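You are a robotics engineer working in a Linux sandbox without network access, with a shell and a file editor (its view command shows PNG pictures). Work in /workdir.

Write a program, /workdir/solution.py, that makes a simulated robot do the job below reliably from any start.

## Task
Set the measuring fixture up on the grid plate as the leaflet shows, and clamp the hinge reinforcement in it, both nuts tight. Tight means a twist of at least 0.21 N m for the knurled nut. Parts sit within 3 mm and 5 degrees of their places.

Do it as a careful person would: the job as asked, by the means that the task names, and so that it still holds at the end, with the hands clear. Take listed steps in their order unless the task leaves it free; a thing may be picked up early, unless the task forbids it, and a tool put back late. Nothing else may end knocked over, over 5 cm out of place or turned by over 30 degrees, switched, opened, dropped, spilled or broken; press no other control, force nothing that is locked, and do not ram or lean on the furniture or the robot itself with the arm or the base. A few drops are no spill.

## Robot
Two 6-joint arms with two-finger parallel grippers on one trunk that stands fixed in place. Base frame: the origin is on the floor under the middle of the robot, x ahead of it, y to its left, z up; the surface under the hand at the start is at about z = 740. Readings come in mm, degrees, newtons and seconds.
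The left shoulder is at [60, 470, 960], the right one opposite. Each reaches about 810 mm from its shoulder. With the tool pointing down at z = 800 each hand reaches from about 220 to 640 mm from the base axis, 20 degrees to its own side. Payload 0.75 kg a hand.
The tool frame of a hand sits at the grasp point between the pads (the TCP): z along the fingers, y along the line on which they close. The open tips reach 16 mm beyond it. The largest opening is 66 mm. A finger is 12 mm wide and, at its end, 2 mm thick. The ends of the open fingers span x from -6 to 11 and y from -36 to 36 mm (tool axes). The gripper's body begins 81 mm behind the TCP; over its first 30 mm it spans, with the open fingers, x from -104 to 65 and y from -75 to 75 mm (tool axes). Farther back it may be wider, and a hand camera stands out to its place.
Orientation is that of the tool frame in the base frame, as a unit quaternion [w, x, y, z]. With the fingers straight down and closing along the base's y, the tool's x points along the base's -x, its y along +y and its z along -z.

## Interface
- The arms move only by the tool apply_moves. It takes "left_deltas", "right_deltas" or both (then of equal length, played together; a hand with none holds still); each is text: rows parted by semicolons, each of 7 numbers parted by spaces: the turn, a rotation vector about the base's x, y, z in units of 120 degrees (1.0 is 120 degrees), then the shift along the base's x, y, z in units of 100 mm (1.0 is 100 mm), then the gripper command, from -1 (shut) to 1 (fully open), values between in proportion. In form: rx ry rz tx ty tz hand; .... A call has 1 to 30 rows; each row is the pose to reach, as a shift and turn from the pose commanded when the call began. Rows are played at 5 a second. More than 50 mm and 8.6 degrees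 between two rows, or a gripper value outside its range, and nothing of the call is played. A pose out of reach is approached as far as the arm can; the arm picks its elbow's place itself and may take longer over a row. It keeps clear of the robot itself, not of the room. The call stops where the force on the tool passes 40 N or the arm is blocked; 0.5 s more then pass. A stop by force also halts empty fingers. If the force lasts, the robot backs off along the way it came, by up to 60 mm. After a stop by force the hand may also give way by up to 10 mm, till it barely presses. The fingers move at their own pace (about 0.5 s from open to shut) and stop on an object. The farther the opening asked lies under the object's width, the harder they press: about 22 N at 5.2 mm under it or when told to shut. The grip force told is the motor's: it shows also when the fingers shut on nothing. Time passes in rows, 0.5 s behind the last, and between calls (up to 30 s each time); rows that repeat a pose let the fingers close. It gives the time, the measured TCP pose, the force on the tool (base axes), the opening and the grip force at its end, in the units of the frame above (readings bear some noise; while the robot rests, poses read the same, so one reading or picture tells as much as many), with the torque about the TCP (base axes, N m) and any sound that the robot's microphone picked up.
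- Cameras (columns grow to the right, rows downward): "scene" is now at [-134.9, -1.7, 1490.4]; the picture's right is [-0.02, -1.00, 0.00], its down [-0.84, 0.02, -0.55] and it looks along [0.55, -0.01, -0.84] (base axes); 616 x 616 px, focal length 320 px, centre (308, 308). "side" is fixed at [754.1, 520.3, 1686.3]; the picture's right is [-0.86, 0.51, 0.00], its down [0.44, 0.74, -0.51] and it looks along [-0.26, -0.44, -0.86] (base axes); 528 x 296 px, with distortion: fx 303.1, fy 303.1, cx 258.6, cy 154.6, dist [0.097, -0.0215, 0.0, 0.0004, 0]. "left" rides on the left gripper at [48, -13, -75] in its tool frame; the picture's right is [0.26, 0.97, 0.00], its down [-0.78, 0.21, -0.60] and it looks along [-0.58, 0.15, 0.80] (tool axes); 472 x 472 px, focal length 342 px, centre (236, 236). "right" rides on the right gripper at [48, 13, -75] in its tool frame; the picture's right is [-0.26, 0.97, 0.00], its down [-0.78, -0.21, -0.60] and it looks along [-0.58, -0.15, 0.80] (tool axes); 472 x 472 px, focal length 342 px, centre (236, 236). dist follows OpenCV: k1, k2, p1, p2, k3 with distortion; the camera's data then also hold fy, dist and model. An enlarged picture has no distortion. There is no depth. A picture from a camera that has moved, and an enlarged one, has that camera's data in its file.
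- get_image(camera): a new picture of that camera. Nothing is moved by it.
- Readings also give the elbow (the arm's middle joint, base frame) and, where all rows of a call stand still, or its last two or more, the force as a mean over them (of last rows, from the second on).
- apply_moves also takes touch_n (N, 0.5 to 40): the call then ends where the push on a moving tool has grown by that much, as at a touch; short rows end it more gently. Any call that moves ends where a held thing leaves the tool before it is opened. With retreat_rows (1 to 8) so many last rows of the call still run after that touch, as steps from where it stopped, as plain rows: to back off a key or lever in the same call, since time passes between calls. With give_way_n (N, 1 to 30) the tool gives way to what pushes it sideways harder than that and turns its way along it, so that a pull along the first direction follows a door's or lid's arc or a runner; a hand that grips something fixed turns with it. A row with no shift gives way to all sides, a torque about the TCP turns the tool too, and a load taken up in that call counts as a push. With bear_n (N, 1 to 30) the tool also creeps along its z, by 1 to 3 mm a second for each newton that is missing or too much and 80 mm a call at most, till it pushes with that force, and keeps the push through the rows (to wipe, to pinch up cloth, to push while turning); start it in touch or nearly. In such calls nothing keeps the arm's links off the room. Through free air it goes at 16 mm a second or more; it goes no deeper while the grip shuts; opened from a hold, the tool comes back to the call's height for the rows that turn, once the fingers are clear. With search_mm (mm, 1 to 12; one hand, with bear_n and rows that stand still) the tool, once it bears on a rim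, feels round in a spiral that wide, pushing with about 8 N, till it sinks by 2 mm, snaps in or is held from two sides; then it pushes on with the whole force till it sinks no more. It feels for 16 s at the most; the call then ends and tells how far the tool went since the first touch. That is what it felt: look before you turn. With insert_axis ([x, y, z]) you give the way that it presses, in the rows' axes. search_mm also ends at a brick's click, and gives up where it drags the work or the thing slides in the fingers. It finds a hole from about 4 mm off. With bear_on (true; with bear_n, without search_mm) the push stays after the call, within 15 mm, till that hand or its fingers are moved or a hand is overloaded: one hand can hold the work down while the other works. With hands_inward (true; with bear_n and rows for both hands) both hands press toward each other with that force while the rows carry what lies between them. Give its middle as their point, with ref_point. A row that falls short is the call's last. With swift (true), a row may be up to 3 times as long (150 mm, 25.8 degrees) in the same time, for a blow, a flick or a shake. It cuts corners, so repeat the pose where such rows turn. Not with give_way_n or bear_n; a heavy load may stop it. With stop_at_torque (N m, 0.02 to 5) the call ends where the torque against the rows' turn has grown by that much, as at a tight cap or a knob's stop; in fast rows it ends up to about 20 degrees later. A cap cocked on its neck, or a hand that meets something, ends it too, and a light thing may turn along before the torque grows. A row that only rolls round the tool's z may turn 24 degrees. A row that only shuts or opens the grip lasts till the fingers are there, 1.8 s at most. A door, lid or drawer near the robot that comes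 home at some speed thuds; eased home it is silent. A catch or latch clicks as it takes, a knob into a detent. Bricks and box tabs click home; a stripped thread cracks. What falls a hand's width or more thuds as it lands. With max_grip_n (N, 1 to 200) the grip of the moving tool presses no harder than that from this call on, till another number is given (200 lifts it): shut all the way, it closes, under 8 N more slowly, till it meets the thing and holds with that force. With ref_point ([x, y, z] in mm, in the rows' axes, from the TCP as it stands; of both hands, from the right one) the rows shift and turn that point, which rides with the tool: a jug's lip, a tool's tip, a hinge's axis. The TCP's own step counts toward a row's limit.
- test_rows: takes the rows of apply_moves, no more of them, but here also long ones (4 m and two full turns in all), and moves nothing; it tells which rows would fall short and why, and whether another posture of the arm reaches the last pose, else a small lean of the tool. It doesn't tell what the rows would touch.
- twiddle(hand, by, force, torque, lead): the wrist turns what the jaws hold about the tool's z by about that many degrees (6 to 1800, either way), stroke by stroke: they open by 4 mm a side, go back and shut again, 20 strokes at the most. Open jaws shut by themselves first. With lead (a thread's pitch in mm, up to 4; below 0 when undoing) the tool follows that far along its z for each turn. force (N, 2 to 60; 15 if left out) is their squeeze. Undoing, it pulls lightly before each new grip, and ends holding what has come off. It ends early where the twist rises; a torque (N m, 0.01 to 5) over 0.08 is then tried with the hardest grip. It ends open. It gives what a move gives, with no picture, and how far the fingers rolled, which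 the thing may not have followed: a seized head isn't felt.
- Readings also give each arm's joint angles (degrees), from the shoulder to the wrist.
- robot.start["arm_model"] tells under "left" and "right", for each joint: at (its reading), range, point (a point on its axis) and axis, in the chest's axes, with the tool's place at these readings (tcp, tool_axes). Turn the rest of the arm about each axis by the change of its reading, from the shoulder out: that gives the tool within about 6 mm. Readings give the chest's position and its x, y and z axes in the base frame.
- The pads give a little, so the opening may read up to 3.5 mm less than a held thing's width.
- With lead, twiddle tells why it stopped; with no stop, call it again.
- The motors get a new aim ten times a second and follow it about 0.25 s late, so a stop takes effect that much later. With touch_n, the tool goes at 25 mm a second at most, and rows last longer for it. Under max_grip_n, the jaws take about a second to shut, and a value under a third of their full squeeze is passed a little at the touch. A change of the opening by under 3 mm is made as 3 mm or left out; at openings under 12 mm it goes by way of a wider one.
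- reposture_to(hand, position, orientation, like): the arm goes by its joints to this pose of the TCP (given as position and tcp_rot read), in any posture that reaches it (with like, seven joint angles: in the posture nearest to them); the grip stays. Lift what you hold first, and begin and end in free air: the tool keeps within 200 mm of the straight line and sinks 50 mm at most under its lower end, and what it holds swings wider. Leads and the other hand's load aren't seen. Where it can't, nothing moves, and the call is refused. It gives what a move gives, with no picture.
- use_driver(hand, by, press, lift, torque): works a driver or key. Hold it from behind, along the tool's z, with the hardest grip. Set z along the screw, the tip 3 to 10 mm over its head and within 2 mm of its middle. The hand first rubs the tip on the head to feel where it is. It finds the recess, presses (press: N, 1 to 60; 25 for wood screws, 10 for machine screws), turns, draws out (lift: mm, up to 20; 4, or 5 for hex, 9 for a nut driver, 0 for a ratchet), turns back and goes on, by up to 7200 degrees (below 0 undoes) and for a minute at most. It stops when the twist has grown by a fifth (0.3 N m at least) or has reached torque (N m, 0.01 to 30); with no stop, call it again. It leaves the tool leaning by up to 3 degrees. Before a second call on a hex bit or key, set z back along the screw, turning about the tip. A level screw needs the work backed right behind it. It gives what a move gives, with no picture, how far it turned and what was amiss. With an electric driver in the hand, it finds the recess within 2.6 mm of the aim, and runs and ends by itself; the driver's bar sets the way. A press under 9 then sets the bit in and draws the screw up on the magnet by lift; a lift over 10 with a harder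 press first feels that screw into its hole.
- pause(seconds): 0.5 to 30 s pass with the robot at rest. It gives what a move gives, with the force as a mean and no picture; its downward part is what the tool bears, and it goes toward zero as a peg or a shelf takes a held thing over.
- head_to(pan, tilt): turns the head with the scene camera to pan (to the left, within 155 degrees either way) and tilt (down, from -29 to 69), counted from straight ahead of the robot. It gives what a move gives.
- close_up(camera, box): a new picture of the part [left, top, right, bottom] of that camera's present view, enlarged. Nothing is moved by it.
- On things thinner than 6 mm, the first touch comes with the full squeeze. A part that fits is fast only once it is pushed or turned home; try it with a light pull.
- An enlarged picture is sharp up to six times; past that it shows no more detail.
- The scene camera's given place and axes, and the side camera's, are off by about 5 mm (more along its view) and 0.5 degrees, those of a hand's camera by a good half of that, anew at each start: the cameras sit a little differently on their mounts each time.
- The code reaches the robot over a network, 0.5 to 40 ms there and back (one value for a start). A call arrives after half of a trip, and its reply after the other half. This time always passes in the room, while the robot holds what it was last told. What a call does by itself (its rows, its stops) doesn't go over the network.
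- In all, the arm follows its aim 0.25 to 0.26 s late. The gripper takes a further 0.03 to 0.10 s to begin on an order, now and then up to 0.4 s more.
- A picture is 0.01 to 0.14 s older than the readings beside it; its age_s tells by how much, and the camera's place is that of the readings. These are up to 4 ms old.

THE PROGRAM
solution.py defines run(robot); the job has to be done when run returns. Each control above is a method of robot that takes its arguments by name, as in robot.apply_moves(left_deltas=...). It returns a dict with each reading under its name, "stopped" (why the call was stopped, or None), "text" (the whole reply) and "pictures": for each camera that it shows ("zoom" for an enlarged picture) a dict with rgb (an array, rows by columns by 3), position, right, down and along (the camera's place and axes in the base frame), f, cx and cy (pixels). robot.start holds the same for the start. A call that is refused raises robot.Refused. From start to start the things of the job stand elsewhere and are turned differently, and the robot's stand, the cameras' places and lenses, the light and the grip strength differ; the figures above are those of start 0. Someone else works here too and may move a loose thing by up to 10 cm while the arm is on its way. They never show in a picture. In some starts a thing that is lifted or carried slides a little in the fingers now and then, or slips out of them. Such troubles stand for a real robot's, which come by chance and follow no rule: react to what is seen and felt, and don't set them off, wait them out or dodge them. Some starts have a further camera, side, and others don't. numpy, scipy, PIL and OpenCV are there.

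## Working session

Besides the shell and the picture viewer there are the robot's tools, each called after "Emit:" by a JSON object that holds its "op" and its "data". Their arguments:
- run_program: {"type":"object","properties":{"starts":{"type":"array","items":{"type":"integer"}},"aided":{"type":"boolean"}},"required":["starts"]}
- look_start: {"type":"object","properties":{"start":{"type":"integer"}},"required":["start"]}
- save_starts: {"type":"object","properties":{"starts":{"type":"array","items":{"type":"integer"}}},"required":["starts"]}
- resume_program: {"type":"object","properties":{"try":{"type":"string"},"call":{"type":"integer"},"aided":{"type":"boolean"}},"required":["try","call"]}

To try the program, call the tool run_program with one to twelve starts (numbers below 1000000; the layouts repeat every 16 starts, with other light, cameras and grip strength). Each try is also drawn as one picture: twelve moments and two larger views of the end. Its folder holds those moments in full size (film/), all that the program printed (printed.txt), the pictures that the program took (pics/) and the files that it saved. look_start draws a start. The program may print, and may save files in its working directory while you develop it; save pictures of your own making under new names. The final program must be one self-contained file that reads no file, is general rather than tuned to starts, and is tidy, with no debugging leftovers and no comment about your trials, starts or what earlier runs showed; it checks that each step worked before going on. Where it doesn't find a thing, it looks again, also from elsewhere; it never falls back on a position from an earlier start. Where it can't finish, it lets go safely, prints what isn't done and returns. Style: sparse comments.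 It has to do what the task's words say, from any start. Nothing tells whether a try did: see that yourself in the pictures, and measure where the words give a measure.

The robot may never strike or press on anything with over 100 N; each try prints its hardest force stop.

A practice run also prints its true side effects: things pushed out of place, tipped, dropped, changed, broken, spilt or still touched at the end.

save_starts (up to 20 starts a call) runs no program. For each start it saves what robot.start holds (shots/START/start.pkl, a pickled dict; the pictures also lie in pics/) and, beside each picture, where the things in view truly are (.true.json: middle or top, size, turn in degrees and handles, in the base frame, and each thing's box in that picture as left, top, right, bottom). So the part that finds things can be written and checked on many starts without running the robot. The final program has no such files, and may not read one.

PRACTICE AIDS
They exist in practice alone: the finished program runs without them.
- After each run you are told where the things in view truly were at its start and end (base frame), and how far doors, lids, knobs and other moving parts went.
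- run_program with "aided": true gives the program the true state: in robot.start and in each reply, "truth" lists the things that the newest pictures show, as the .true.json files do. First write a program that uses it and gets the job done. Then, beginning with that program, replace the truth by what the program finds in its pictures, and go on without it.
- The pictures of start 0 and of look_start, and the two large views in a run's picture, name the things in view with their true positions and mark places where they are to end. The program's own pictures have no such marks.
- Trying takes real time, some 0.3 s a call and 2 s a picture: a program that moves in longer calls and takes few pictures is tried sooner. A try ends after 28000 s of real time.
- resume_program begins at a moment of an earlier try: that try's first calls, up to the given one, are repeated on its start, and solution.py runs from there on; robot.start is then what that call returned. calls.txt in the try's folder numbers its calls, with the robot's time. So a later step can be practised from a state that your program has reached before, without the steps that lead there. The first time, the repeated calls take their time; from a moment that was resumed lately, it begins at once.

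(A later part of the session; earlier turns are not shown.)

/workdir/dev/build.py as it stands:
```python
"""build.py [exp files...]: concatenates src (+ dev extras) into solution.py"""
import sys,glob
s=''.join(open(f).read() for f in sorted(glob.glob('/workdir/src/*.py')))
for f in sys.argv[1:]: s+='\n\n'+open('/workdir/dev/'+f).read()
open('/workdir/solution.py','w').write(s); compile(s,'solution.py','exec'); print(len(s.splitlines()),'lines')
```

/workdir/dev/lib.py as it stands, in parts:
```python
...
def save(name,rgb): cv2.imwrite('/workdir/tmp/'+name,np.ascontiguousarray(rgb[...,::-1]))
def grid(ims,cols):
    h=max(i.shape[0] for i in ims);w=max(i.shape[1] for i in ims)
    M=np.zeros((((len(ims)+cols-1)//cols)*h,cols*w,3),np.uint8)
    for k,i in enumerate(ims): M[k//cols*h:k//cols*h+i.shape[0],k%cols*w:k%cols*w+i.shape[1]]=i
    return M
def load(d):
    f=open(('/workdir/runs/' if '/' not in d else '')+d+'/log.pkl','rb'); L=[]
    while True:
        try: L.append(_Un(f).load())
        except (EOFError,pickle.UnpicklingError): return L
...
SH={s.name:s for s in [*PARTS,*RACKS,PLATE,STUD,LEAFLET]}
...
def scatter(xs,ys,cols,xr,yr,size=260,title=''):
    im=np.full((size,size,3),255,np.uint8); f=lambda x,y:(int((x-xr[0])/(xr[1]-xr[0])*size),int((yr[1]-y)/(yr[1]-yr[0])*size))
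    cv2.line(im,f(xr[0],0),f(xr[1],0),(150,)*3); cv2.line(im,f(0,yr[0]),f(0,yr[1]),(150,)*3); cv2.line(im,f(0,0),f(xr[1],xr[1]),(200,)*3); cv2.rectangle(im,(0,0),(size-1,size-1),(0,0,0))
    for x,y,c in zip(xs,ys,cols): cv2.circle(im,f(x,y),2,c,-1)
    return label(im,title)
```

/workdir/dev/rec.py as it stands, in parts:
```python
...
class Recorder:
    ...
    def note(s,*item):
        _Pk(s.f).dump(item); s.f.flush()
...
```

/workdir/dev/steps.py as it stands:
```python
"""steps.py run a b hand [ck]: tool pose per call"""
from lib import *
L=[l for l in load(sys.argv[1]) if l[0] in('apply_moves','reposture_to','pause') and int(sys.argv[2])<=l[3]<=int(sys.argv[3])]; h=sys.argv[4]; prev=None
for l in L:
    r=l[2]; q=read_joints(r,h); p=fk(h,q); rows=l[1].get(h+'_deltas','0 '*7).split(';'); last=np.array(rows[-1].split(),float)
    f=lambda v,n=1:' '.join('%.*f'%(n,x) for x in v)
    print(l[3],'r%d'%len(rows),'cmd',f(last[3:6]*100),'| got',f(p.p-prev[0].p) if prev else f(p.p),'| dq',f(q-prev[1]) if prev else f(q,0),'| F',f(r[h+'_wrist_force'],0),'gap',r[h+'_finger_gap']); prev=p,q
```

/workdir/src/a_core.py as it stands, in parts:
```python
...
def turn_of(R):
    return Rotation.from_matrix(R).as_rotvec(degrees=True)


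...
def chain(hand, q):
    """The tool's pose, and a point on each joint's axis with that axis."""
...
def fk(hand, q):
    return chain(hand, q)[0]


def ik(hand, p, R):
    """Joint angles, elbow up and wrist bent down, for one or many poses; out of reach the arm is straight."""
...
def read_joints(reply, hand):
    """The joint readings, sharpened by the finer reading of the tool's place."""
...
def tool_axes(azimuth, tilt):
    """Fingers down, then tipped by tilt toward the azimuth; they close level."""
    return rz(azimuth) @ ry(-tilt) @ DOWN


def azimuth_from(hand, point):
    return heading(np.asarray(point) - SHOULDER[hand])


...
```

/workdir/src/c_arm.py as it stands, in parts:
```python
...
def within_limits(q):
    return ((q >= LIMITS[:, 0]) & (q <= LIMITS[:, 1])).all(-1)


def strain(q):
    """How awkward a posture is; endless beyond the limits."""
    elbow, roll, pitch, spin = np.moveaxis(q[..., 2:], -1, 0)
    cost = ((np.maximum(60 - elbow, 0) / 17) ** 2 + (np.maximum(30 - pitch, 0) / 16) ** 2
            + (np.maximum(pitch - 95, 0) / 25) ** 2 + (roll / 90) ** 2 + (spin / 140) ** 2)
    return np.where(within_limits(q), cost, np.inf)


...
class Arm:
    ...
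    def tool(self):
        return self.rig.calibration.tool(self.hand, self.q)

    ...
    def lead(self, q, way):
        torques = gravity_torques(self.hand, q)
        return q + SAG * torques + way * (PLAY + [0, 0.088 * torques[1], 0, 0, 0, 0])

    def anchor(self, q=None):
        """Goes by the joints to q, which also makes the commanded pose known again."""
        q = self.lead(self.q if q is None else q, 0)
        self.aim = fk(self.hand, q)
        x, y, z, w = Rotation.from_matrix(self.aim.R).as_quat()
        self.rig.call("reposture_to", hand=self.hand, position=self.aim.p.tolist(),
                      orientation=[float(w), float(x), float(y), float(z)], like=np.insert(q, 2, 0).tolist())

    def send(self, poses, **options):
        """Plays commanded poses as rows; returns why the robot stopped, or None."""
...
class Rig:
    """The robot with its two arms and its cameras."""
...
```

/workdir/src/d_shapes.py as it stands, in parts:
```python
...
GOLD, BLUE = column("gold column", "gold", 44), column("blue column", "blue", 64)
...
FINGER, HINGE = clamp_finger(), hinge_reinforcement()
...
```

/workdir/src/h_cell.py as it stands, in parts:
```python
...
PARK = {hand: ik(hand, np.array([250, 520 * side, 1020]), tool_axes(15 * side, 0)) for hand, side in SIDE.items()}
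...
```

View /workdir/tmp/a.png

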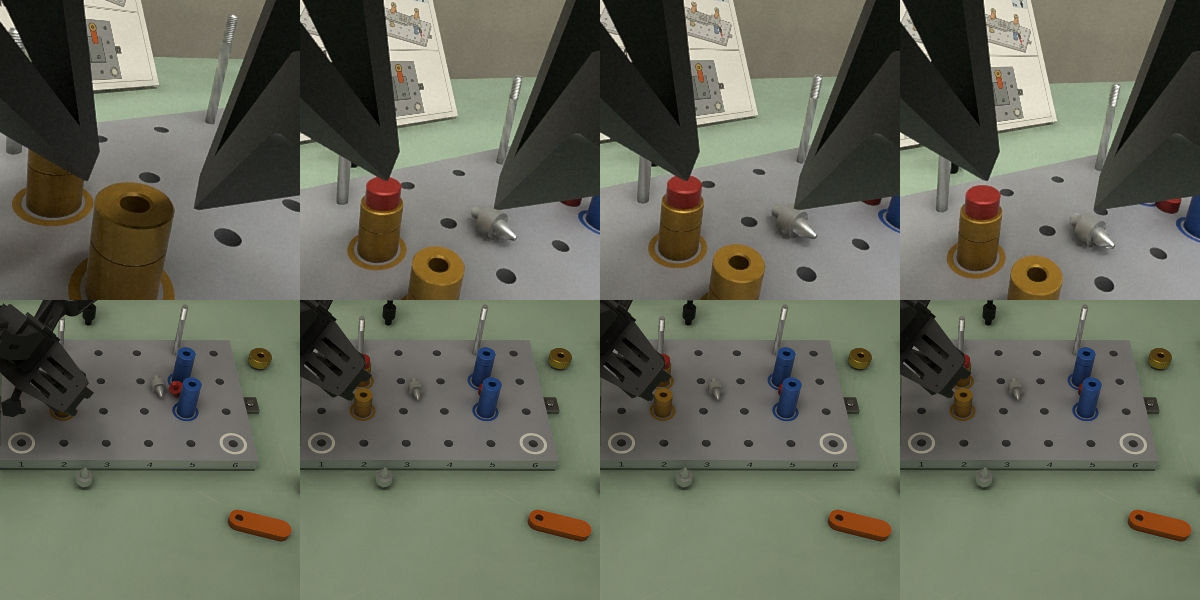

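```bash
cd /workdir && cat > dev/x10.py <<'EOF'
def run(robot):
    robot=Recorder(robot); rig=Rig(robot); arm=rig.arms['left']
    p=np.array((540,90,900.)); q0=ik('left',p,tool_axes(azimuth_from('left',p)+20,30)); arm.anchor(q0); print(q0)
    def play(cs):
        poses=[arm.aim]+[fk('left',c) for c in cs]; arm.send(poses[1:])
    rng=np.random.default_rng(1); e2=np.eye(6)[1]; c=arm.lead(q0,0)
    for mode in (0,1,2):
        for k in range(45):
            way=np.where(abs(arm.q-q0)>1.5,np.sign(q0-arm.q),rng.choice([-1,1],6)); size=rng.uniform(0,.5,6); before=arm.q; c1=arm.lead(before+way*size,way); e0=c-arm.lead(before,0); d=.32*e2*way
            if mode==0: play([c1])
            if mode==1: play([c1-2*d,c1-d,c1])
            if mode==2: play([c1-2*d-.25*way,c1-d-.12*way,c1,c1-d,c1])
            c=c1; robot.note('step',mode,way,size,arm.q-before,e0)
EOF
python3 dev/build.py rec.py x10.py
cd dev; cat > a10.py <<'EOF'
from lib import *
L=load(sys.argv[1]); S=[l for l in L if l[0]=='step']; ims=[]
for rows in (0,1,2):
  s=[x for x in S if x[1]==rows]; E=np.array([x[4]*x[2]-x[3] for x in s]); print(rows,E.mean(0),E.std(0))
  for j in range(6): ims.append(scatter([x[3][j] for x in s],[x[4][j]*x[2][j] for x in s],[(255,0,0) if x[2][j]>0 else (0,0,255) for x in s],(-.2,.8),(-.2,.8),title='mode %d j%d'%(rows,j+1),size=200))
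save('a.png',grid(ims,6))
EOF
```

```text
1846 lines
```

Emit:
{"op": "run_program", "data": {"starts": [0]}}

```text
start 0: the program ran to its end; ended at 157 s after 136 calls; force stops 0; side effects: none; picture: runs/020_start0/film.png
truly, at the start (base frame, mm): short gold column middle [726.0, 355.0, 762.0], turned 174.0 degrees; locating pin middle [376.0, 129.0, 757.0], turned -74.0 degrees; short gold column middle [688.0, 270.0, 762.0], turned 30.0 degrees; rest pad middle [588.0, 386.0, 750.0], turned 179.0 degrees; tall blue column middle [542.0, 159.0, 772.0], turned -159.0 degrees; locating pin middle [432.0, 390.0, 757.0], turned -25.0 degrees; tall blue column middle [518.0, 214.0, 772.0], turned -121.0 degrees; rest pad middle [413.0, 14.0, 750.0], turned 127.0 degrees; reference sphere middle [281.0, 221.0, 776.0], turned -102.0 degrees; reference sphere middle [278.0, 139.0, 776.0], turned -32.0 degrees; hinge reinforcement middle [580.0, -472.0, 755.0], turned 84.0 degrees; short black spacer middle [392.0, -200.0, 761.0], turned -140.0 degrees; clamp finger middle [463.0, -251.0, 745.0], turned 115.0 degrees; long white spacer middle [283.0, -97.0, 771.0], turned -120.0 degrees; clamp finger middle [721.0, -328.0, 745.0], turned -61.0 degrees; knurled nut middle [484.0, -372.0, 748.0], turned 100.0 degrees
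truly, at the end (base frame, mm): short gold column middle [726.0, 355.0, 762.0], turned 174.0 degrees; locating pin middle [376.0, 129.0, 757.0], turned -74.0 degrees; short gold column middle [688.0, 270.0, 762.0], turned 30.0 degrees; rest pad middle [588.0, 386.0, 750.0], turned 179.0 degrees; tall blue column middle [542.0, 159.0, 772.0], turned -159.0 degrees; locating pin middle [432.0, 390.0, 757.0], turned -25.0 degrees; tall blue column middle [518.0, 214.0, 772.0], turned -121.0 degrees; rest pad middle [413.0, 14.0, 750.0], turned 127.0 degrees; reference sphere middle [281.0, 221.0, 776.0], turned -102.0 degrees; reference sphere middle [278.0, 139.0, 776.0], turned -32.0 degrees; hinge reinforcement middle [580.0, -472.0, 755.0], turned 84.0 degrees; short black spacer middle [392.0, -200.0, 761.0], turned -140.0 degrees; clamp finger middle [463.0, -251.0, 745.0], turned 115.0 degrees; long white spacer middle [283.0, -97.0, 771.0], turned -120.0 degrees; clamp finger middle [721.0, -328.0, 745.0], turned -61.0 degrees; knurled nut middle [484.0, -372.0, 748.0], turned 100.0 degrees
[ 42.14  38.14  68.55 -16.1   46.6   32.1 ]
```

```bash
cd /workdir/dev && python3 a10.py 020_start0
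```

```text
0 [-0.01 -0.05  0.04 -0.05  0.04 -0.04] [0.07 0.16 0.25 0.18 0.2  0.17]
1 [ 0.03 -0.08  0.08 -0.03  0.06  0.07] [0.06 0.15 0.19 0.21 0.23 0.17]
2 [ 0.02 -0.11  0.03 -0.12 -0.02  0.02] [0.08 0.15 0.23 0.23 0.25 0.21]
```

```bash
cd /workdir/dev && cat >> lib.py <<'EOF'
class _Rk(pickle.Unpickler):
    def persistent_load(s,i): return {'shape':lambda:SH[i[1]],'robot':lambda:None,'class':lambda:globals()[i[1]],'rgb':lambda:None}[i[0]]()
def ck(run,n=None):
    if n is None: n=max(int(f.split('ck')[-1][:-4]) for f in glob.glob('/workdir/runs/%s/ck*.pkl'%run))
    return _Rk(open('/workdir/runs/%s/ck%d.pkl'%(run,n),'rb')).load()
def trace(*a,**k): pass
def checkpoint(*a): pass
def tool_at(run,n,hand,cell): return cell.rig.calibration.tool(hand,read_joints([l for l in load(run) if l[0]=='apply_moves' and l[3]<=n][-1][2],hand))
EOF
cat > t1.py <<'EOF'
from lib import *
c=ck('017_start13',538); f=[t for t in c.things if t.shape is FINGER]; print([(t.middle,t.pose.yaw,t.pose.lean,t.pose.p) for t in f])
for n in (539,541,542,543,544,545): t=tool_at('017_start13',n,'right',c); print(n,t.p,t.R[:,1],t.R[:,2])
c=ck('017_start12',96); f=[t for t in c.things if t.shape is GOLD]; print([(t.middle,t.pose.R[:,2]) for t in f])
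for n in (98,100,101,103): t=tool_at('017_start12',n,'left',c); print(n,t.p,t.R[:,1],t.R[:,2])
EOF
python3 t1.py; python3 steps.py 017_start13 541 546 right
```

```text
[(array([ 534.47, -191.03,  744.96]), np.float64(127.8659304729855), np.float64(0.06671250502616882), array([ 520.35, -172.87,  739.99])), (array([284.82, -82.24, 744.96]), np.float64(-148.41621487387593), np.float64(0.05173734351075029), array([265.23, -94.29, 739.98]))]
539 [ 246.73 -107.2   818.11] [-0.52  0.85  0.  ] [ 0.  0. -1.]
541 [ 247.31 -105.72  801.37] [-0.52  0.85 -0.  ] [-0.   -0.01 -1.  ]
542 [ 247.05 -106.12  764.6 ] [-0.52  0.85 -0.  ] [ 0. -0. -1.]
543 [ 246.49 -107.01  761.14] [-0.52  0.85 -0.01] [-0.   -0.01 -1.  ]
544 [ 245.88 -107.58  759.07] [-0.52  0.85 -0.01] [-0.   -0.01 -1.  ]
545 [ 245.78 -107.02  758.35] [-0.52  0.85 -0.01] [-0.01 -0.01 -1.  ]
[(array([555.72,  47.45, 768.  ]), array([0., 0., 1.])), (array([371.08, 108.81, 751.  ]), array([-1.  , -0.02, -0.  ]))]
98 [339.   128.22 816.59] [ 0.16 -0.99  0.05] [ 0.64  0.06 -0.77]
100 [350.62 129.79 801.64] [ 0.16 -0.99  0.04] [ 0.64  0.07 -0.77]
101 [374.54 129.58 774.71] [ 0.16 -0.99  0.04] [ 0.64  0.07 -0.77]
103 [375.3  127.45 769.6 ] [ 0.16 -0.99  0.04] [ 0.64  0.07 -0.77]
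541 r2 cmd -0.2 0.4 -17.8 | got 246.6 -104.0 801.2 | dq 64 27 105 -2 49 29 | F -5 -12 4 gap 33.4
542 r5 cmd -2.4 -4.9 -40.0 | got -0.7 -0.3 -36.8 | dq 0.0 4.7 0.8 -0.0 -5.6 -0.0 | F 2 3 5 gap 33.4
543 r1 cmd -0.2 0.8 -2.3 | got -0.6 -0.9 -3.5 | dq 0.0 0.5 0.0 0.0 -0.2 0.0 | F -2 -2 5 gap 33.4
544 r1 cmd 0.4 1.7 -1.3 | got -0.6 -0.6 -2.1 | dq 0.0 0.3 -0.0 0.0 -0.1 0.0 | F -3 -8 6 gap 33.4
545 r2 cmd 0.0 0.0 0.0 | got -0.1 0.5 -0.7 | dq -0.0 0.2 -0.2 0.2 0.2 -0.0 | F -5 -12 2 gap 0.0
546 r2 cmd 0.0 0.0 0.0 | got 0.7 1.2 -0.2 | dq 0.0 0.0 -0.0 -0.2 -0.4 0.2 | F -2 -5 4 gap 50.2
```

```bash
cd /workdir/dev && cat > t1.py <<'EOF'
from lib import *
import collections
C=collections.Counter()
for run in ('017_start12','017_start13','017_start7','017_start0'):
  for l in load(run):
    if l[0]=='apply_moves':
        for ln in l[2]['text'].splitlines():
            if not ln.startswith(('t:','left_','right_','chest','head','left joints','right joints')): print(run,l[3],ln[:260])
EOF
python3 t1.py | head -20;  python3 steps.py 017_start12 93 98 left
```

```text
017_start12 97 left hand out of reach, approached as far as the arm can: row 29 (row 29: the arm would meet the robot's body; short by 17.0 mm and 4.0 degrees)
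017_start13 259 heard: thud, thud
93 r21 cmd -282.0 453.5 154.7 | got 250.3 521.0 1019.8 | dq -15 -31 126 0 84 0 | F 12 2 4 gap 33.8
97 r30 cmd 70.1 -416.3 -218.1 | got 84.9 -391.7 -204.4 | dq 81.8 57.6 -13.4 -59.0 -40.6 -58.6 | F -4 12 5 gap 33.8
98 r1 cmd 0.0 0.0 0.0 | got 0.1 -0.4 0.1 | dq 0.0 0.0 -0.1 -0.0 0.0 0.0 | F -5 11 5 gap 33.8
```

```bash
cd /workdir && cat > dev/x10.py <<'EOF'
def run(robot):
    robot=Recorder(robot); rig=Rig(robot); arm=rig.arms['left']; rng=np.random.default_rng(0)
    rig.arms['right'].anchor(PARK['right']); q0=ik('left',np.array([400,300,900.]),tool_axes(-20,10)); arm.anchor(q0); n=0; shown=0
    while n<260:
        p=np.array([rng.uniform(230,520),rng.uniform(-130,650),rng.uniform(760,880)]); R=tool_axes(rng.uniform(-180,180),rng.uniform(0,62)); q=ik('left',p,R)
        if not within_limits(q) or strain(q)>3: continue
        if n%3 and chain('left',q)[1][4][0]>260: continue
        n+=1; poses=[fk('left',q0+(q-q0)*t) for t in np.linspace(0,1,9)[1:]]
        text='; '.join(' '.join('%.5f'%v for v in (*turn_of(a.R@arm.aim.R.T)/120,*(a.p-arm.aim.p)/100,1)) for a in poses)
        try: r=robot.test_rows(left_deltas=text)
        except robot.Refused as e: print(e); continue
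        robot.note('probe',q,r['text'])
        if n==1 or ('short' in r['text'] and shown<2): shown+=n>1; print(list(r),r['text'][:500])
EOF
python3 dev/build.py rec.py x10.py
```

```text
1846 lines
```

Emit:
{"op": "run_program", "data": {"starts": [12]}}

```text
start 12: the program ran to its end; ended at 7 s after 262 calls; force stops 0; side effects: none; picture: runs/021_start12/film.png
truly, at the start (base frame, mm): short gold column middle [742.0, 401.0, 762.0], turned -72.0 degrees; locating pin middle [423.0, 152.0, 757.0], turned 122.0 degrees; short gold column middle [371.0, 108.0, 751.0], turned -89.0 degrees; rest pad middle [497.0, 268.0, 750.0], turned 44.0 degrees; tall blue column middle [267.0, 183.0, 772.0], turned 84.0 degrees; locating pin middle [363.0, 46.0, 757.0], turned -116.0 degrees; tall blue column middle [576.0, 433.0, 772.0], turned 48.0 degrees; rest pad middle [397.0, 391.0, 750.0], turned -95.0 degrees; reference sphere middle [394.0, 343.0, 776.0], turned 12.0 degrees; reference sphere middle [670.0, 115.0, 776.0], turned -146.0 degrees; hinge reinforcement middle [631.0, -261.0, 755.0], turned 101.0 degrees; short black spacer middle [371.0, -186.0, 761.0], turned 23.0 degrees; clamp finger middle [314.0, -235.0, 745.0], turned -82.0 degrees; long white spacer middle [430.0, -310.0, 771.0], turned -163.0 degrees; clamp finger middle [561.0, -444.0, 745.0], turned 81.0 degrees; knurled nut middle [485.0, -302.0, 748.0], turned 158.0 degrees
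truly, at the end (base frame, mm): short gold column middle [742.0, 401.0, 762.0], turned -72.0 degrees; locating pin middle [423.0, 152.0, 757.0], turned 122.0 degrees; short gold column middle [371.0, 108.0, 751.0], turned -89.0 degrees; rest pad middle [497.0, 268.0, 750.0], turned 44.0 degrees; tall blue column middle [267.0, 183.0, 772.0], turned 84.0 degrees; locating pin middle [363.0, 46.0, 757.0], turned -116.0 degrees; tall blue column middle [576.0, 433.0, 772.0], turned 48.0 degrees; rest pad middle [397.0, 391.0, 750.0], turned -95.0 degrees; reference sphere middle [394.0, 343.0, 776.0], turned 12.0 degrees; reference sphere middle [670.0, 115.0, 776.0], turned -146.0 degrees; hinge reinforcement middle [631.0, -261.0, 755.0], turned 101.0 degrees; short black spacer middle [371.0, -186.0, 761.0], turned 23.0 degrees; clamp finger middle [314.0, -235.0, 745.0], turned -82.0 degrees; long white spacer middle [430.0, -310.0, 771.0], turned -163.0 degrees; clamp finger middle [561.0, -444.0, 745.0], turned 81.0 degrees; knurled nut middle [485.0, -302.0, 748.0], turned 158.0 degrees
['stopped', 'text', 'every row is in reach', 'pictures'] every row is in reach
['stopped', 'text', 'left hand would fall short', 'pictures'] left hand would fall short: row 8 (row 8: the arm would meet the robot's body; short by 19.0 mm and 6.0 degrees; no clear posture reaches the last pose from here; it does with the tool turned by [-6.0, 29.0, 6.0] degrees about the base axes)
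['stopped', 'text', 'left hand would fall short', 'pictures'] left hand would fall short: row 8 (row 8: the arm would meet the robot's body; short by 10.0 mm and 5.0 degrees; no clear posture reaches the last pose from here; it does with the tool turned by [-3.0, 13.0, 7.0] degrees about the base axes)
```

```bash
cd /workdir && wc -l src/* dev/* && ls runs | tail -8 && cat src/a_core.py src/c_arm.py
```

```text
   233 src/a_core.py
   207 src/b_plate.py
   177 src/c_arm.py
   212 src/d_shapes.py
   110 src/e_fit.py
   209 src/f_find.py
   289 src/g_plan.py
   152 src/h_cell.py
   187 src/i_work.py
     6 dev/a10.py
    12 dev/a11.py
    33 dev/a12.py
    10 dev/a9.py
    89 dev/an1.py
    26 dev/an2.py
    26 dev/an3.py
    26 dev/an4.py
    10 dev/an5.py
    48 dev/base0.py
     5 dev/build.py
    22 dev/cal5.py
    20 dev/cal7.py
    42 dev/cal8.py
    18 dev/cal9.py
    22 dev/col.py
    39 dev/dims.py
    19 dev/f1.py
    23 dev/f2.py
    12 dev/g1.py
    59 dev/kin0.py
    12 dev/leaf.py
    75 dev/lib.py
     7 dev/m4.py
     7 dev/m5.py
    20 dev/meas1.py
     8 dev/meas2.py
     6 dev/meas3.py
    19 dev/p1.py
    53 dev/rec.py
    21 dev/s1.py
    16 dev/s2.py
    14 dev/s3.py
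     9 dev/sheet.py
     7 dev/steps.py
     8 dev/t1.py
     3 dev/tr.sh
     6 dev/v1.py
     9 dev/v2.py
     7 dev/v3.py
    11 dev/v4.py
     6 dev/v5.py
     8 dev/v6.py
    14 dev/v7.py
    11 dev/views.py
    10 dev/why.py
    13 dev/x10.py
    13 dev/x11.py
    48 dev/x6.py
    54 dev/x7.py
    29 dev/x8.py
     9 dev/x9.py
  2876 total
017_start0
017_start12
017_start13
017_start7
018_start13
019_start7
020_start0
021_start12
"""Sets up the measuring fixture on the grid plate and clamps the hinge reinforcement in it."""
import copy
import functools
import itertools
from dataclasses import dataclass

import cv2
import numpy as np
from scipy.optimize import least_squares
from scipy.spatial import ConvexHull
from scipy.spatial.transform import Rotation

cv2.setNumThreads(1)

# ---------------------------------------------------------------- geometry (mm, degrees)

UP = np.array([0.0, 0.0, 1.0])
DOWN = np.diag([-1.0, 1.0, -1.0])
TABLE = 740.0


def rx(deg):
    c, s = np.cos(np.radians(deg)), np.sin(np.radians(deg))
    return np.array([[1, 0, 0], [0, c, -s], [0, s, c]])


def ry(deg):
    c, s = np.cos(np.radians(deg)), np.sin(np.radians(deg))
    return np.array([[c, 0, s], [0, 1, 0], [-s, 0, c]])


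def rz(deg):
    c, s = np.cos(np.radians(deg)), np.sin(np.radians(deg))
    return np.array([[c, -s, 0], [s, c, 0], [0, 0, 1]])


def turn(vector):
    return cv2.Rodrigues(np.radians(np.asarray(vector, float)))[0]


def turn_of(R):
    return Rotation.from_matrix(R).as_rotvec(degrees=True)


def norm(v):
    return np.linalg.norm(v, axis=-1)


def unit(v):
    return v / np.maximum(norm(v), 1e-9)[..., None]


def wrap(deg):
    return (deg + 180) % 360 - 180


def heading(v):
    return np.degrees(np.arctan2(v[1], v[0]))


def between(a, b):
    """The shortest turn that takes direction a to direction b."""
    axis = np.cross(a, b)
    return turn(unit(axis) * np.degrees(np.arctan2(norm(axis), a @ b)))


def orthonormal(M):
    u, _, v = np.linalg.svd(M)
    return u @ v


class Pose:
    def __init__(self, p=(0, 0, 0), R=None):
        self.p = np.array(p, float)
        self.R = np.eye(3) if R is None else R

    def __mul__(self, other):
        return Pose(self.p + self.R @ other.p, self.R @ other.R)

    def __call__(self, points):
        return np.asarray(points, float) @ self.R.T + self.p

    def inv(self):
        return Pose(-self.R.T @ self.p, self.R.T)

    def local(self, points):
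        return (np.asarray(points, float) - self.p) @ self.R

    def shifted(self, by):
        return Pose(self.p + by, self.R)

    def raised(self, by):
        return Pose(self.p + UP * by, self.R)

    def turned(self, R, about):
        return Pose(about + R @ (self.p - about), R @ self.R)

    def nudged(self, v):
        """Moved by a shift v[:3] and a turn v[3:], both in its own axes."""
        return self * Pose(v[:3], turn(v[3:]))

    @property
    def yaw(self):
        return heading(self.R[:, 0])

    @property
    def lean(self):
        return np.degrees(np.arccos(np.clip(self.R[2, 2], -1, 1)))


# ---------------------------------------------------------------- the arms' kinematics

SIDE = {"left": 1.0, "right": -1.0}
SHOULDER = {h: np.array([60.0, 470.0 * s, 960.0]) for h, s in SIDE.items()}
UPPER_ARM, FOREARM, HAND = np.array([59.55, 0.0, 300.0]), 300.0, 199.74
FLANGE = np.array([[0.0, 0, 1], [0, 1, 0], [-1, 0, 0]])
CAMERA = {h: Pose([48.0, -12.6 * s, -74.6],
                  orthonormal(np.array([[0.2561 * s, -0.776, -0.5764],
                                        [0.9666, 0.206 * s, 0.1524 * s],
                                        [0.0, -0.5962, 0.8028]])))
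          for h, s in SIDE.items()}


def chain(hand, q):
    """The tool's pose, and a point on each joint's axis with that axis."""
    s, base = SIDE[hand], SHOULDER[hand]
    R1 = rz(-s * q[0])
    R2 = R1 @ ry(q[1])
    R3 = R2 @ ry(q[2] - 90)
    R4 = R3 @ rx(-s * q[3])
    R5 = R4 @ ry(q[4])
    elbow = base + R2 @ UPPER_ARM
    wrist = elbow + FOREARM * R3[:, 0]
    tool = Pose(wrist + HAND * R5[:, 0], R5 @ rx(-s * q[5]) @ FLANGE)
    axes = np.array([-s * UP, R1[:, 1], R1[:, 1], -s * R3[:, 0], R4[:, 1], -s * R5[:, 0]])
    return tool, np.array([base, base, elbow, elbow, wrist, wrist]), axes


def fk(hand, q):
    return chain(hand, q)[0]


def ik(hand, p, R):
    """Joint angles, elbow up and wrist bent down, for one or many poses; out of reach the arm is straight."""
    s, w = SIDE[hand], p - HAND * R[..., 2] - SHOULDER[hand]
    a, offset = norm(UPPER_ARM), np.arctan2(UPPER_ARM[0], UPPER_ARM[2])
    c = np.clip(((w * w).sum(-1) - a * a - FOREARM ** 2) / (2 * a * FOREARM), -1, 1)
    q1, q3 = np.arctan2(w[..., 1], w[..., 0]), np.arccos(c) + offset
    q2 = np.arctan2(norm(w[..., :2]), w[..., 2]) - np.arctan2(FOREARM * np.sqrt(1 - c * c), a + FOREARM * c) - offset
    rise = q2 + q3
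    forward = np.stack([np.cos(q1) * np.sin(rise), np.sin(q1) * np.sin(rise), np.cos(rise)], -1)
    across = np.stack([-np.sin(q1), np.cos(q1), 0 * q1], -1)
    M = np.stack([forward, across, np.cross(forward, across)], -2) @ R @ FLANGE.T
    return np.degrees(np.stack([-s * q1, q2, q3, -s * np.arctan2(M[..., 1, 0], -M[..., 2, 0]),
                                np.arccos(np.clip(M[..., 0, 0], -1, 1)), -s * np.arctan2(M[..., 0, 1], M[..., 0, 2])], -1))


def jacobian(hand, q):
    """Shift (mm) and turn (degrees) of the tool for one degree of each joint."""
    tool, points, axes = chain(hand, q)
    return np.vstack([np.radians(np.cross(axes, tool.p - points)).T, axes.T])


def gravity_torques(hand, q):
    tool, points, axes = chain(hand, q)
    base, elbow, wrist = points[0], points[2], points[4]
    x, z = tool.R[:, 0], tool.R[:, 2]
    centres = np.array([base + 0.73 * (elbow - base), elbow + 0.35 * (wrist - elbow),
                        elbow + 0.84 * (wrist - elbow), wrist + 47 * z,
                        wrist + 95 * z - 34 * x, wrist + 150 * z])
    masses = np.array([0.79, 0.32, 0.41, 0.115, 0.42, 0.17])
    carried = np.array([1, 2, 3, 4, 5, 5])[None, :] >= np.arange(6)[:, None]
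    levers = ((centres[None] - points[:, None]) * (carried * masses)[..., None]).sum(1)
    return (np.cross(levers, -0.00981 * UP) * axes).sum(1)


def read_pose(reply, hand):
    w, x, y, z = reply[hand + "_tcp_rot"]
    return Pose(reply[hand + "_position"], Rotation.from_quat([x, y, z, w]).as_matrix())


def read_joints(reply, hand):
    """The joint readings, sharpened by the finer reading of the tool's place."""
    q = np.delete(np.array(reply[hand + "_joint angles"], float), 2)
    seen, have = read_pose(reply, hand), fk(hand, q)
    miss = np.r_[seen.p - have.p, turn_of(seen.R @ have.R.T)]
    weights = 1 / np.array([0.1, 0.1, 0.1, 0.05, 0.05, 0.05])
    A = np.vstack([jacobian(hand, q) * weights[:, None], np.eye(6) / 0.05])
    return q + np.linalg.lstsq(A, np.r_[miss * weights, np.zeros(6)], rcond=None)[0]


def tool_axes(azimuth, tilt):
    """Fingers down, then tipped by tilt toward the azimuth; they close level."""
    return rz(azimuth) @ ry(-tilt) @ DOWN


def azimuth_from(hand, point):
    return heading(np.asarray(point) - SHOULDER[hand])


# ---------------------------------------------------------------- pictures

class View:
    """A picture with the pose of its camera (x right, y down, z along)."""

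    def __init__(self, picture):
        self.rgb = np.asarray(picture["rgb"])[..., :3]
        self.f = float(picture["f"])
        self.centre = np.array([picture["cx"], picture["cy"]], float) - 0.5
        self.size = np.array(self.rgb.shape[1::-1])
        axes = np.column_stack([picture["right"], picture["down"], picture["along"]])
        self.pose = Pose(picture["position"], orthonormal(axes))

    def project(self, points, pose=None):
        X = (pose or self.pose).local(points)
        return self.centre + self.f * X[..., :2] / np.maximum(X[..., 2:], 1.0)

    def rays(self, uv):
        xy = (np.asarray(uv, float) - self.centre) / self.f
        return np.concatenate([xy, np.ones_like(xy[..., :1])], -1) @ self.pose.R.T

    def on_level(self, uv, z):
        d = self.rays(uv)
        return self.pose.p + d * ((z - self.pose.p[2]) / np.minimum(d[..., 2], -1e-6))[..., None]

    def inside(self, uv, margin=0):
        return ((uv >= margin) & (uv <= self.size - 1 - margin)).all(-1)


def sample(image, uv):
    flat = np.asarray(uv, np.float32).reshape(-1, uv.shape[-2], 2)
    values = cv2.remap(image, flat, None, cv2.INTER_LINEAR, borderMode=cv2.BORDER_REPLICATE)
    return values.reshape(uv.shape[:-1] + image.shape[2:])


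# ---------------------------------------------------------------- moving the soft arms

LIMITS = np.array([[-165, 165], [-98, 66], [38, 170], [-165, 165], [9, 120], [-168, 168]], float)
PLAY = np.array([0.12, 0.54, 0.38, 0.08, 0.17, 0.1])
SAG = np.array([0, -0.198, -0.1, -1, -0.5, 0])
OPEN = 66.0


class Trouble(Exception):
    """A step did not go as planned."""


def within_limits(q):
    return ((q >= LIMITS[:, 0]) & (q <= LIMITS[:, 1])).all(-1)


def strain(q):
    """How awkward a posture is; endless beyond the limits."""
    elbow, roll, pitch, spin = np.moveaxis(q[..., 2:], -1, 0)
    cost = ((np.maximum(60 - elbow, 0) / 17) ** 2 + (np.maximum(30 - pitch, 0) / 16) ** 2
            + (np.maximum(pitch - 95, 0) / 25) ** 2 + (roll / 90) ** 2 + (spin / 140) ** 2)
    return np.where(within_limits(q), cost, np.inf)


def joint_line(hand, start, goal, step=40.0):
    """Joint angles from start to goal, eased in and out, about step mm a row at most."""
    probe = [fk(hand, start + (goal - start) * t) for t in np.linspace(0, 1, 7)]
    length = max(max(norm(b.p - a.p), 5.4 * norm(turn_of(b.R @ a.R.T))) for a, b in zip(probe, probe[1:]))
    count = int(np.ceil(max(6 * length, 4 * abs(goal - start).max(), 1) / step))
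    paces = np.r_[0.5, np.ones(count - 1), 0.5] if count > 1 else np.ones(1)
    return [start + (goal - start) * t for t in np.cumsum(paces) / paces.sum()]


class Arm:
    """One arm. Its commands lead the wanted joint angles by the joints' friction and sag."""

    def __init__(self, rig, hand):
        self.rig, self.hand = rig, hand
        self.opening = OPEN
        self.read(rig.robot.start)
        self.aim = fk(hand, self.q)

    def read(self, reply):
        self.q = read_joints(reply, self.hand)
        self.gap = float(reply[self.hand + "_finger_gap"])
        self.squeeze = float(reply[self.hand + "_grasp_force"])
        self.force, self.moment = (np.array(reply[self.hand + name]) for name in ("_wrist_force", "_moment"))

    @property
    def tool(self):
        return self.rig.calibration.tool(self.hand, self.q)

    def joints(self, pose):
        q = self.rig.calibration.joints(self.hand, pose)
        return q if within_limits(q) else None

    def lead(self, q, way):
        torques = gravity_torques(self.hand, q)
        return q + SAG * torques + way * (PLAY + [0, 0.088 * torques[1], 0, 0, 0, 0])

    def anchor(self, q=None):
        """Goes by the joints to q, which also makes the commanded pose known again."""
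        q = self.lead(self.q if q is None else q, 0)
        self.aim = fk(self.hand, q)
        x, y, z, w = Rotation.from_matrix(self.aim.R).as_quat()
        self.rig.call("reposture_to", hand=self.hand, position=self.aim.p.tolist(),
                      orientation=[float(w), float(x), float(y), float(z)], like=np.insert(q, 2, 0).tolist())

    def send(self, poses, **options):
        """Plays commanded poses as rows; returns why the robot stopped, or None."""
        for k in range(0, len(poses), 30):
            text = "; ".join(" ".join(f"{v:.6f}" for v in (*turn_of(pose.R @ self.aim.R.T) / 120,
                                                           *(pose.p - self.aim.p) / 100, 2 * self.opening / OPEN - 1))
                             for pose in poses[k:k + 30])
            reply = self.rig.call("apply_moves", **{self.hand + "_deltas": text}, **options)
            self.aim = fk(self.hand, self.q) if reply["stopped"] else poses[k:k + 30][-1]
            if reply["stopped"]:
                return reply["stopped"]
        return None

    def follow(self, path, **options):
        """Goes through these joint angles; returns why the robot stopped, or None."""
        poses, at, way = [self.aim], self.q, np.zeros(6)
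        for q in path:
            moving = abs(q - at) > 0.03
            way, at = np.where(moving, np.sign(q - at), way), np.where(moving, q, at)
            last, pose = poses[-1], fk(self.hand, self.lead(q, way))
            spin = turn_of(pose.R @ last.R.T)
            count = max(1, int(np.ceil(max(norm(pose.p - last.p) / 49, norm(spin) / 8.4))))
            poses += [Pose(last.p + (pose.p - last.p) * t, turn(spin * t) @ last.R) for t in np.arange(1, count + 1) / count]
        return self.send(poses[1:], **options)

    def line(self, goal, step=12.0):
        """Joint angles along the straight way of the tool to the goal."""
        start = self.tool
        spin = turn_of(goal.R @ start.R.T)
        count = int(np.ceil(max(norm(goal.p - start.p), 4 * norm(spin), 0.1) / step))
        path = [self.joints(Pose(start.p + (goal.p - start.p) * t, turn(spin * t) @ start.R))
                for t in np.arange(1, count + 1) / count]
        if any(q is None for q in path):
            raise Trouble("the %s hand cannot reach" % self.hand)
        return path

    def glide(self, goal, step=12.0):
        if self.follow(self.line(goal, step)):
            raise Trouble("the %s hand was stopped" % self.hand)

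    def shift(self, by, step=4.0):
        """Moves the command without a turn, which the arm follows most truly."""
        count = max(1, int(np.ceil(norm(by) / step)))
        if self.send([self.aim.shifted(by * t) for t in np.arange(1, count + 1) / count]):
            raise Trouble("the %s hand was stopped" % self.hand)

    def creep(self, point, goal, way, press=3.0, steer=1.0):
        """Takes a point of the tool to the goal in short steps along a way, steering as it goes.

        It ends early where the command has run so far ahead; returns the way left and that lead."""
        lead = 0.0
        for _ in range(40):
            before = self.tool(point)
            ahead = (goal - before) @ way
            if ahead < 0.6 or lead > press:
                break
            aside, step = goal - before - ahead * way, np.clip(ahead, 1.1, 2.3)
            self.shift(step * way + steer * aside * min(1, 2 / max(norm(aside), 1e-6)))
            lead = max(0.0, lead + step - (self.tool(point) - before) @ way)
        return ahead, lead

    def grip(self, opening):
        self.opening = min(opening, OPEN)
        self.send([self.aim] * 2)


class Rig:
    """The robot with its two arms and its cameras."""

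    def __init__(self, robot):
        self.robot = robot
        self.calibration = Calibration(Pose())
        self.arms = {hand: Arm(self, hand) for hand in SIDE}
        self.lenses = {name: View(picture) for name, picture in robot.start["pictures"].items()}

    def call(self, name, **arguments):
        reply = getattr(self.robot, name)(**arguments)
        if "left_position" in reply:
            for arm in self.arms.values():
                arm.read(reply)
        return reply

    def camera(self, name):
        if name in SIDE:
            return self.arms[name].tool * self.calibration.mount(name)
        return self.lenses[name].pose

    def picture(self, name):
        view = View(self.call("get_image", camera=name)["pictures"][name])
        if name in SIDE:
            view.pose = self.camera(name)
        return view

    def close_up(self, name, points, margin=10.0, most=6.0):
        """An enlarged picture of what lies within margin mm of the points."""
        lens, pose = self.lenses[name], self.camera(name)
        points = np.reshape(points, (-1, 3))
        uv = lens.project(points, pose)
        extra = margin * lens.f / max(pose.local(points)[:, 2].min(), 30)
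        side = lens.size.min()
        half = np.clip(np.ptp(uv, axis=0).max() / 2 + extra, side / most / 2, side / 2)
        if half > 0.45 * side and name in SIDE:
            return self.picture(name)
        middle = np.clip((uv.min(0) + uv.max(0)) / 2 + 0.5, half, lens.size - half)
        reply = self.call("close_up", camera=name, box=np.r_[middle - half, middle + half].tolist())
        view = View(reply["pictures"]["zoom"])
        view.pose = pose
        return view
```

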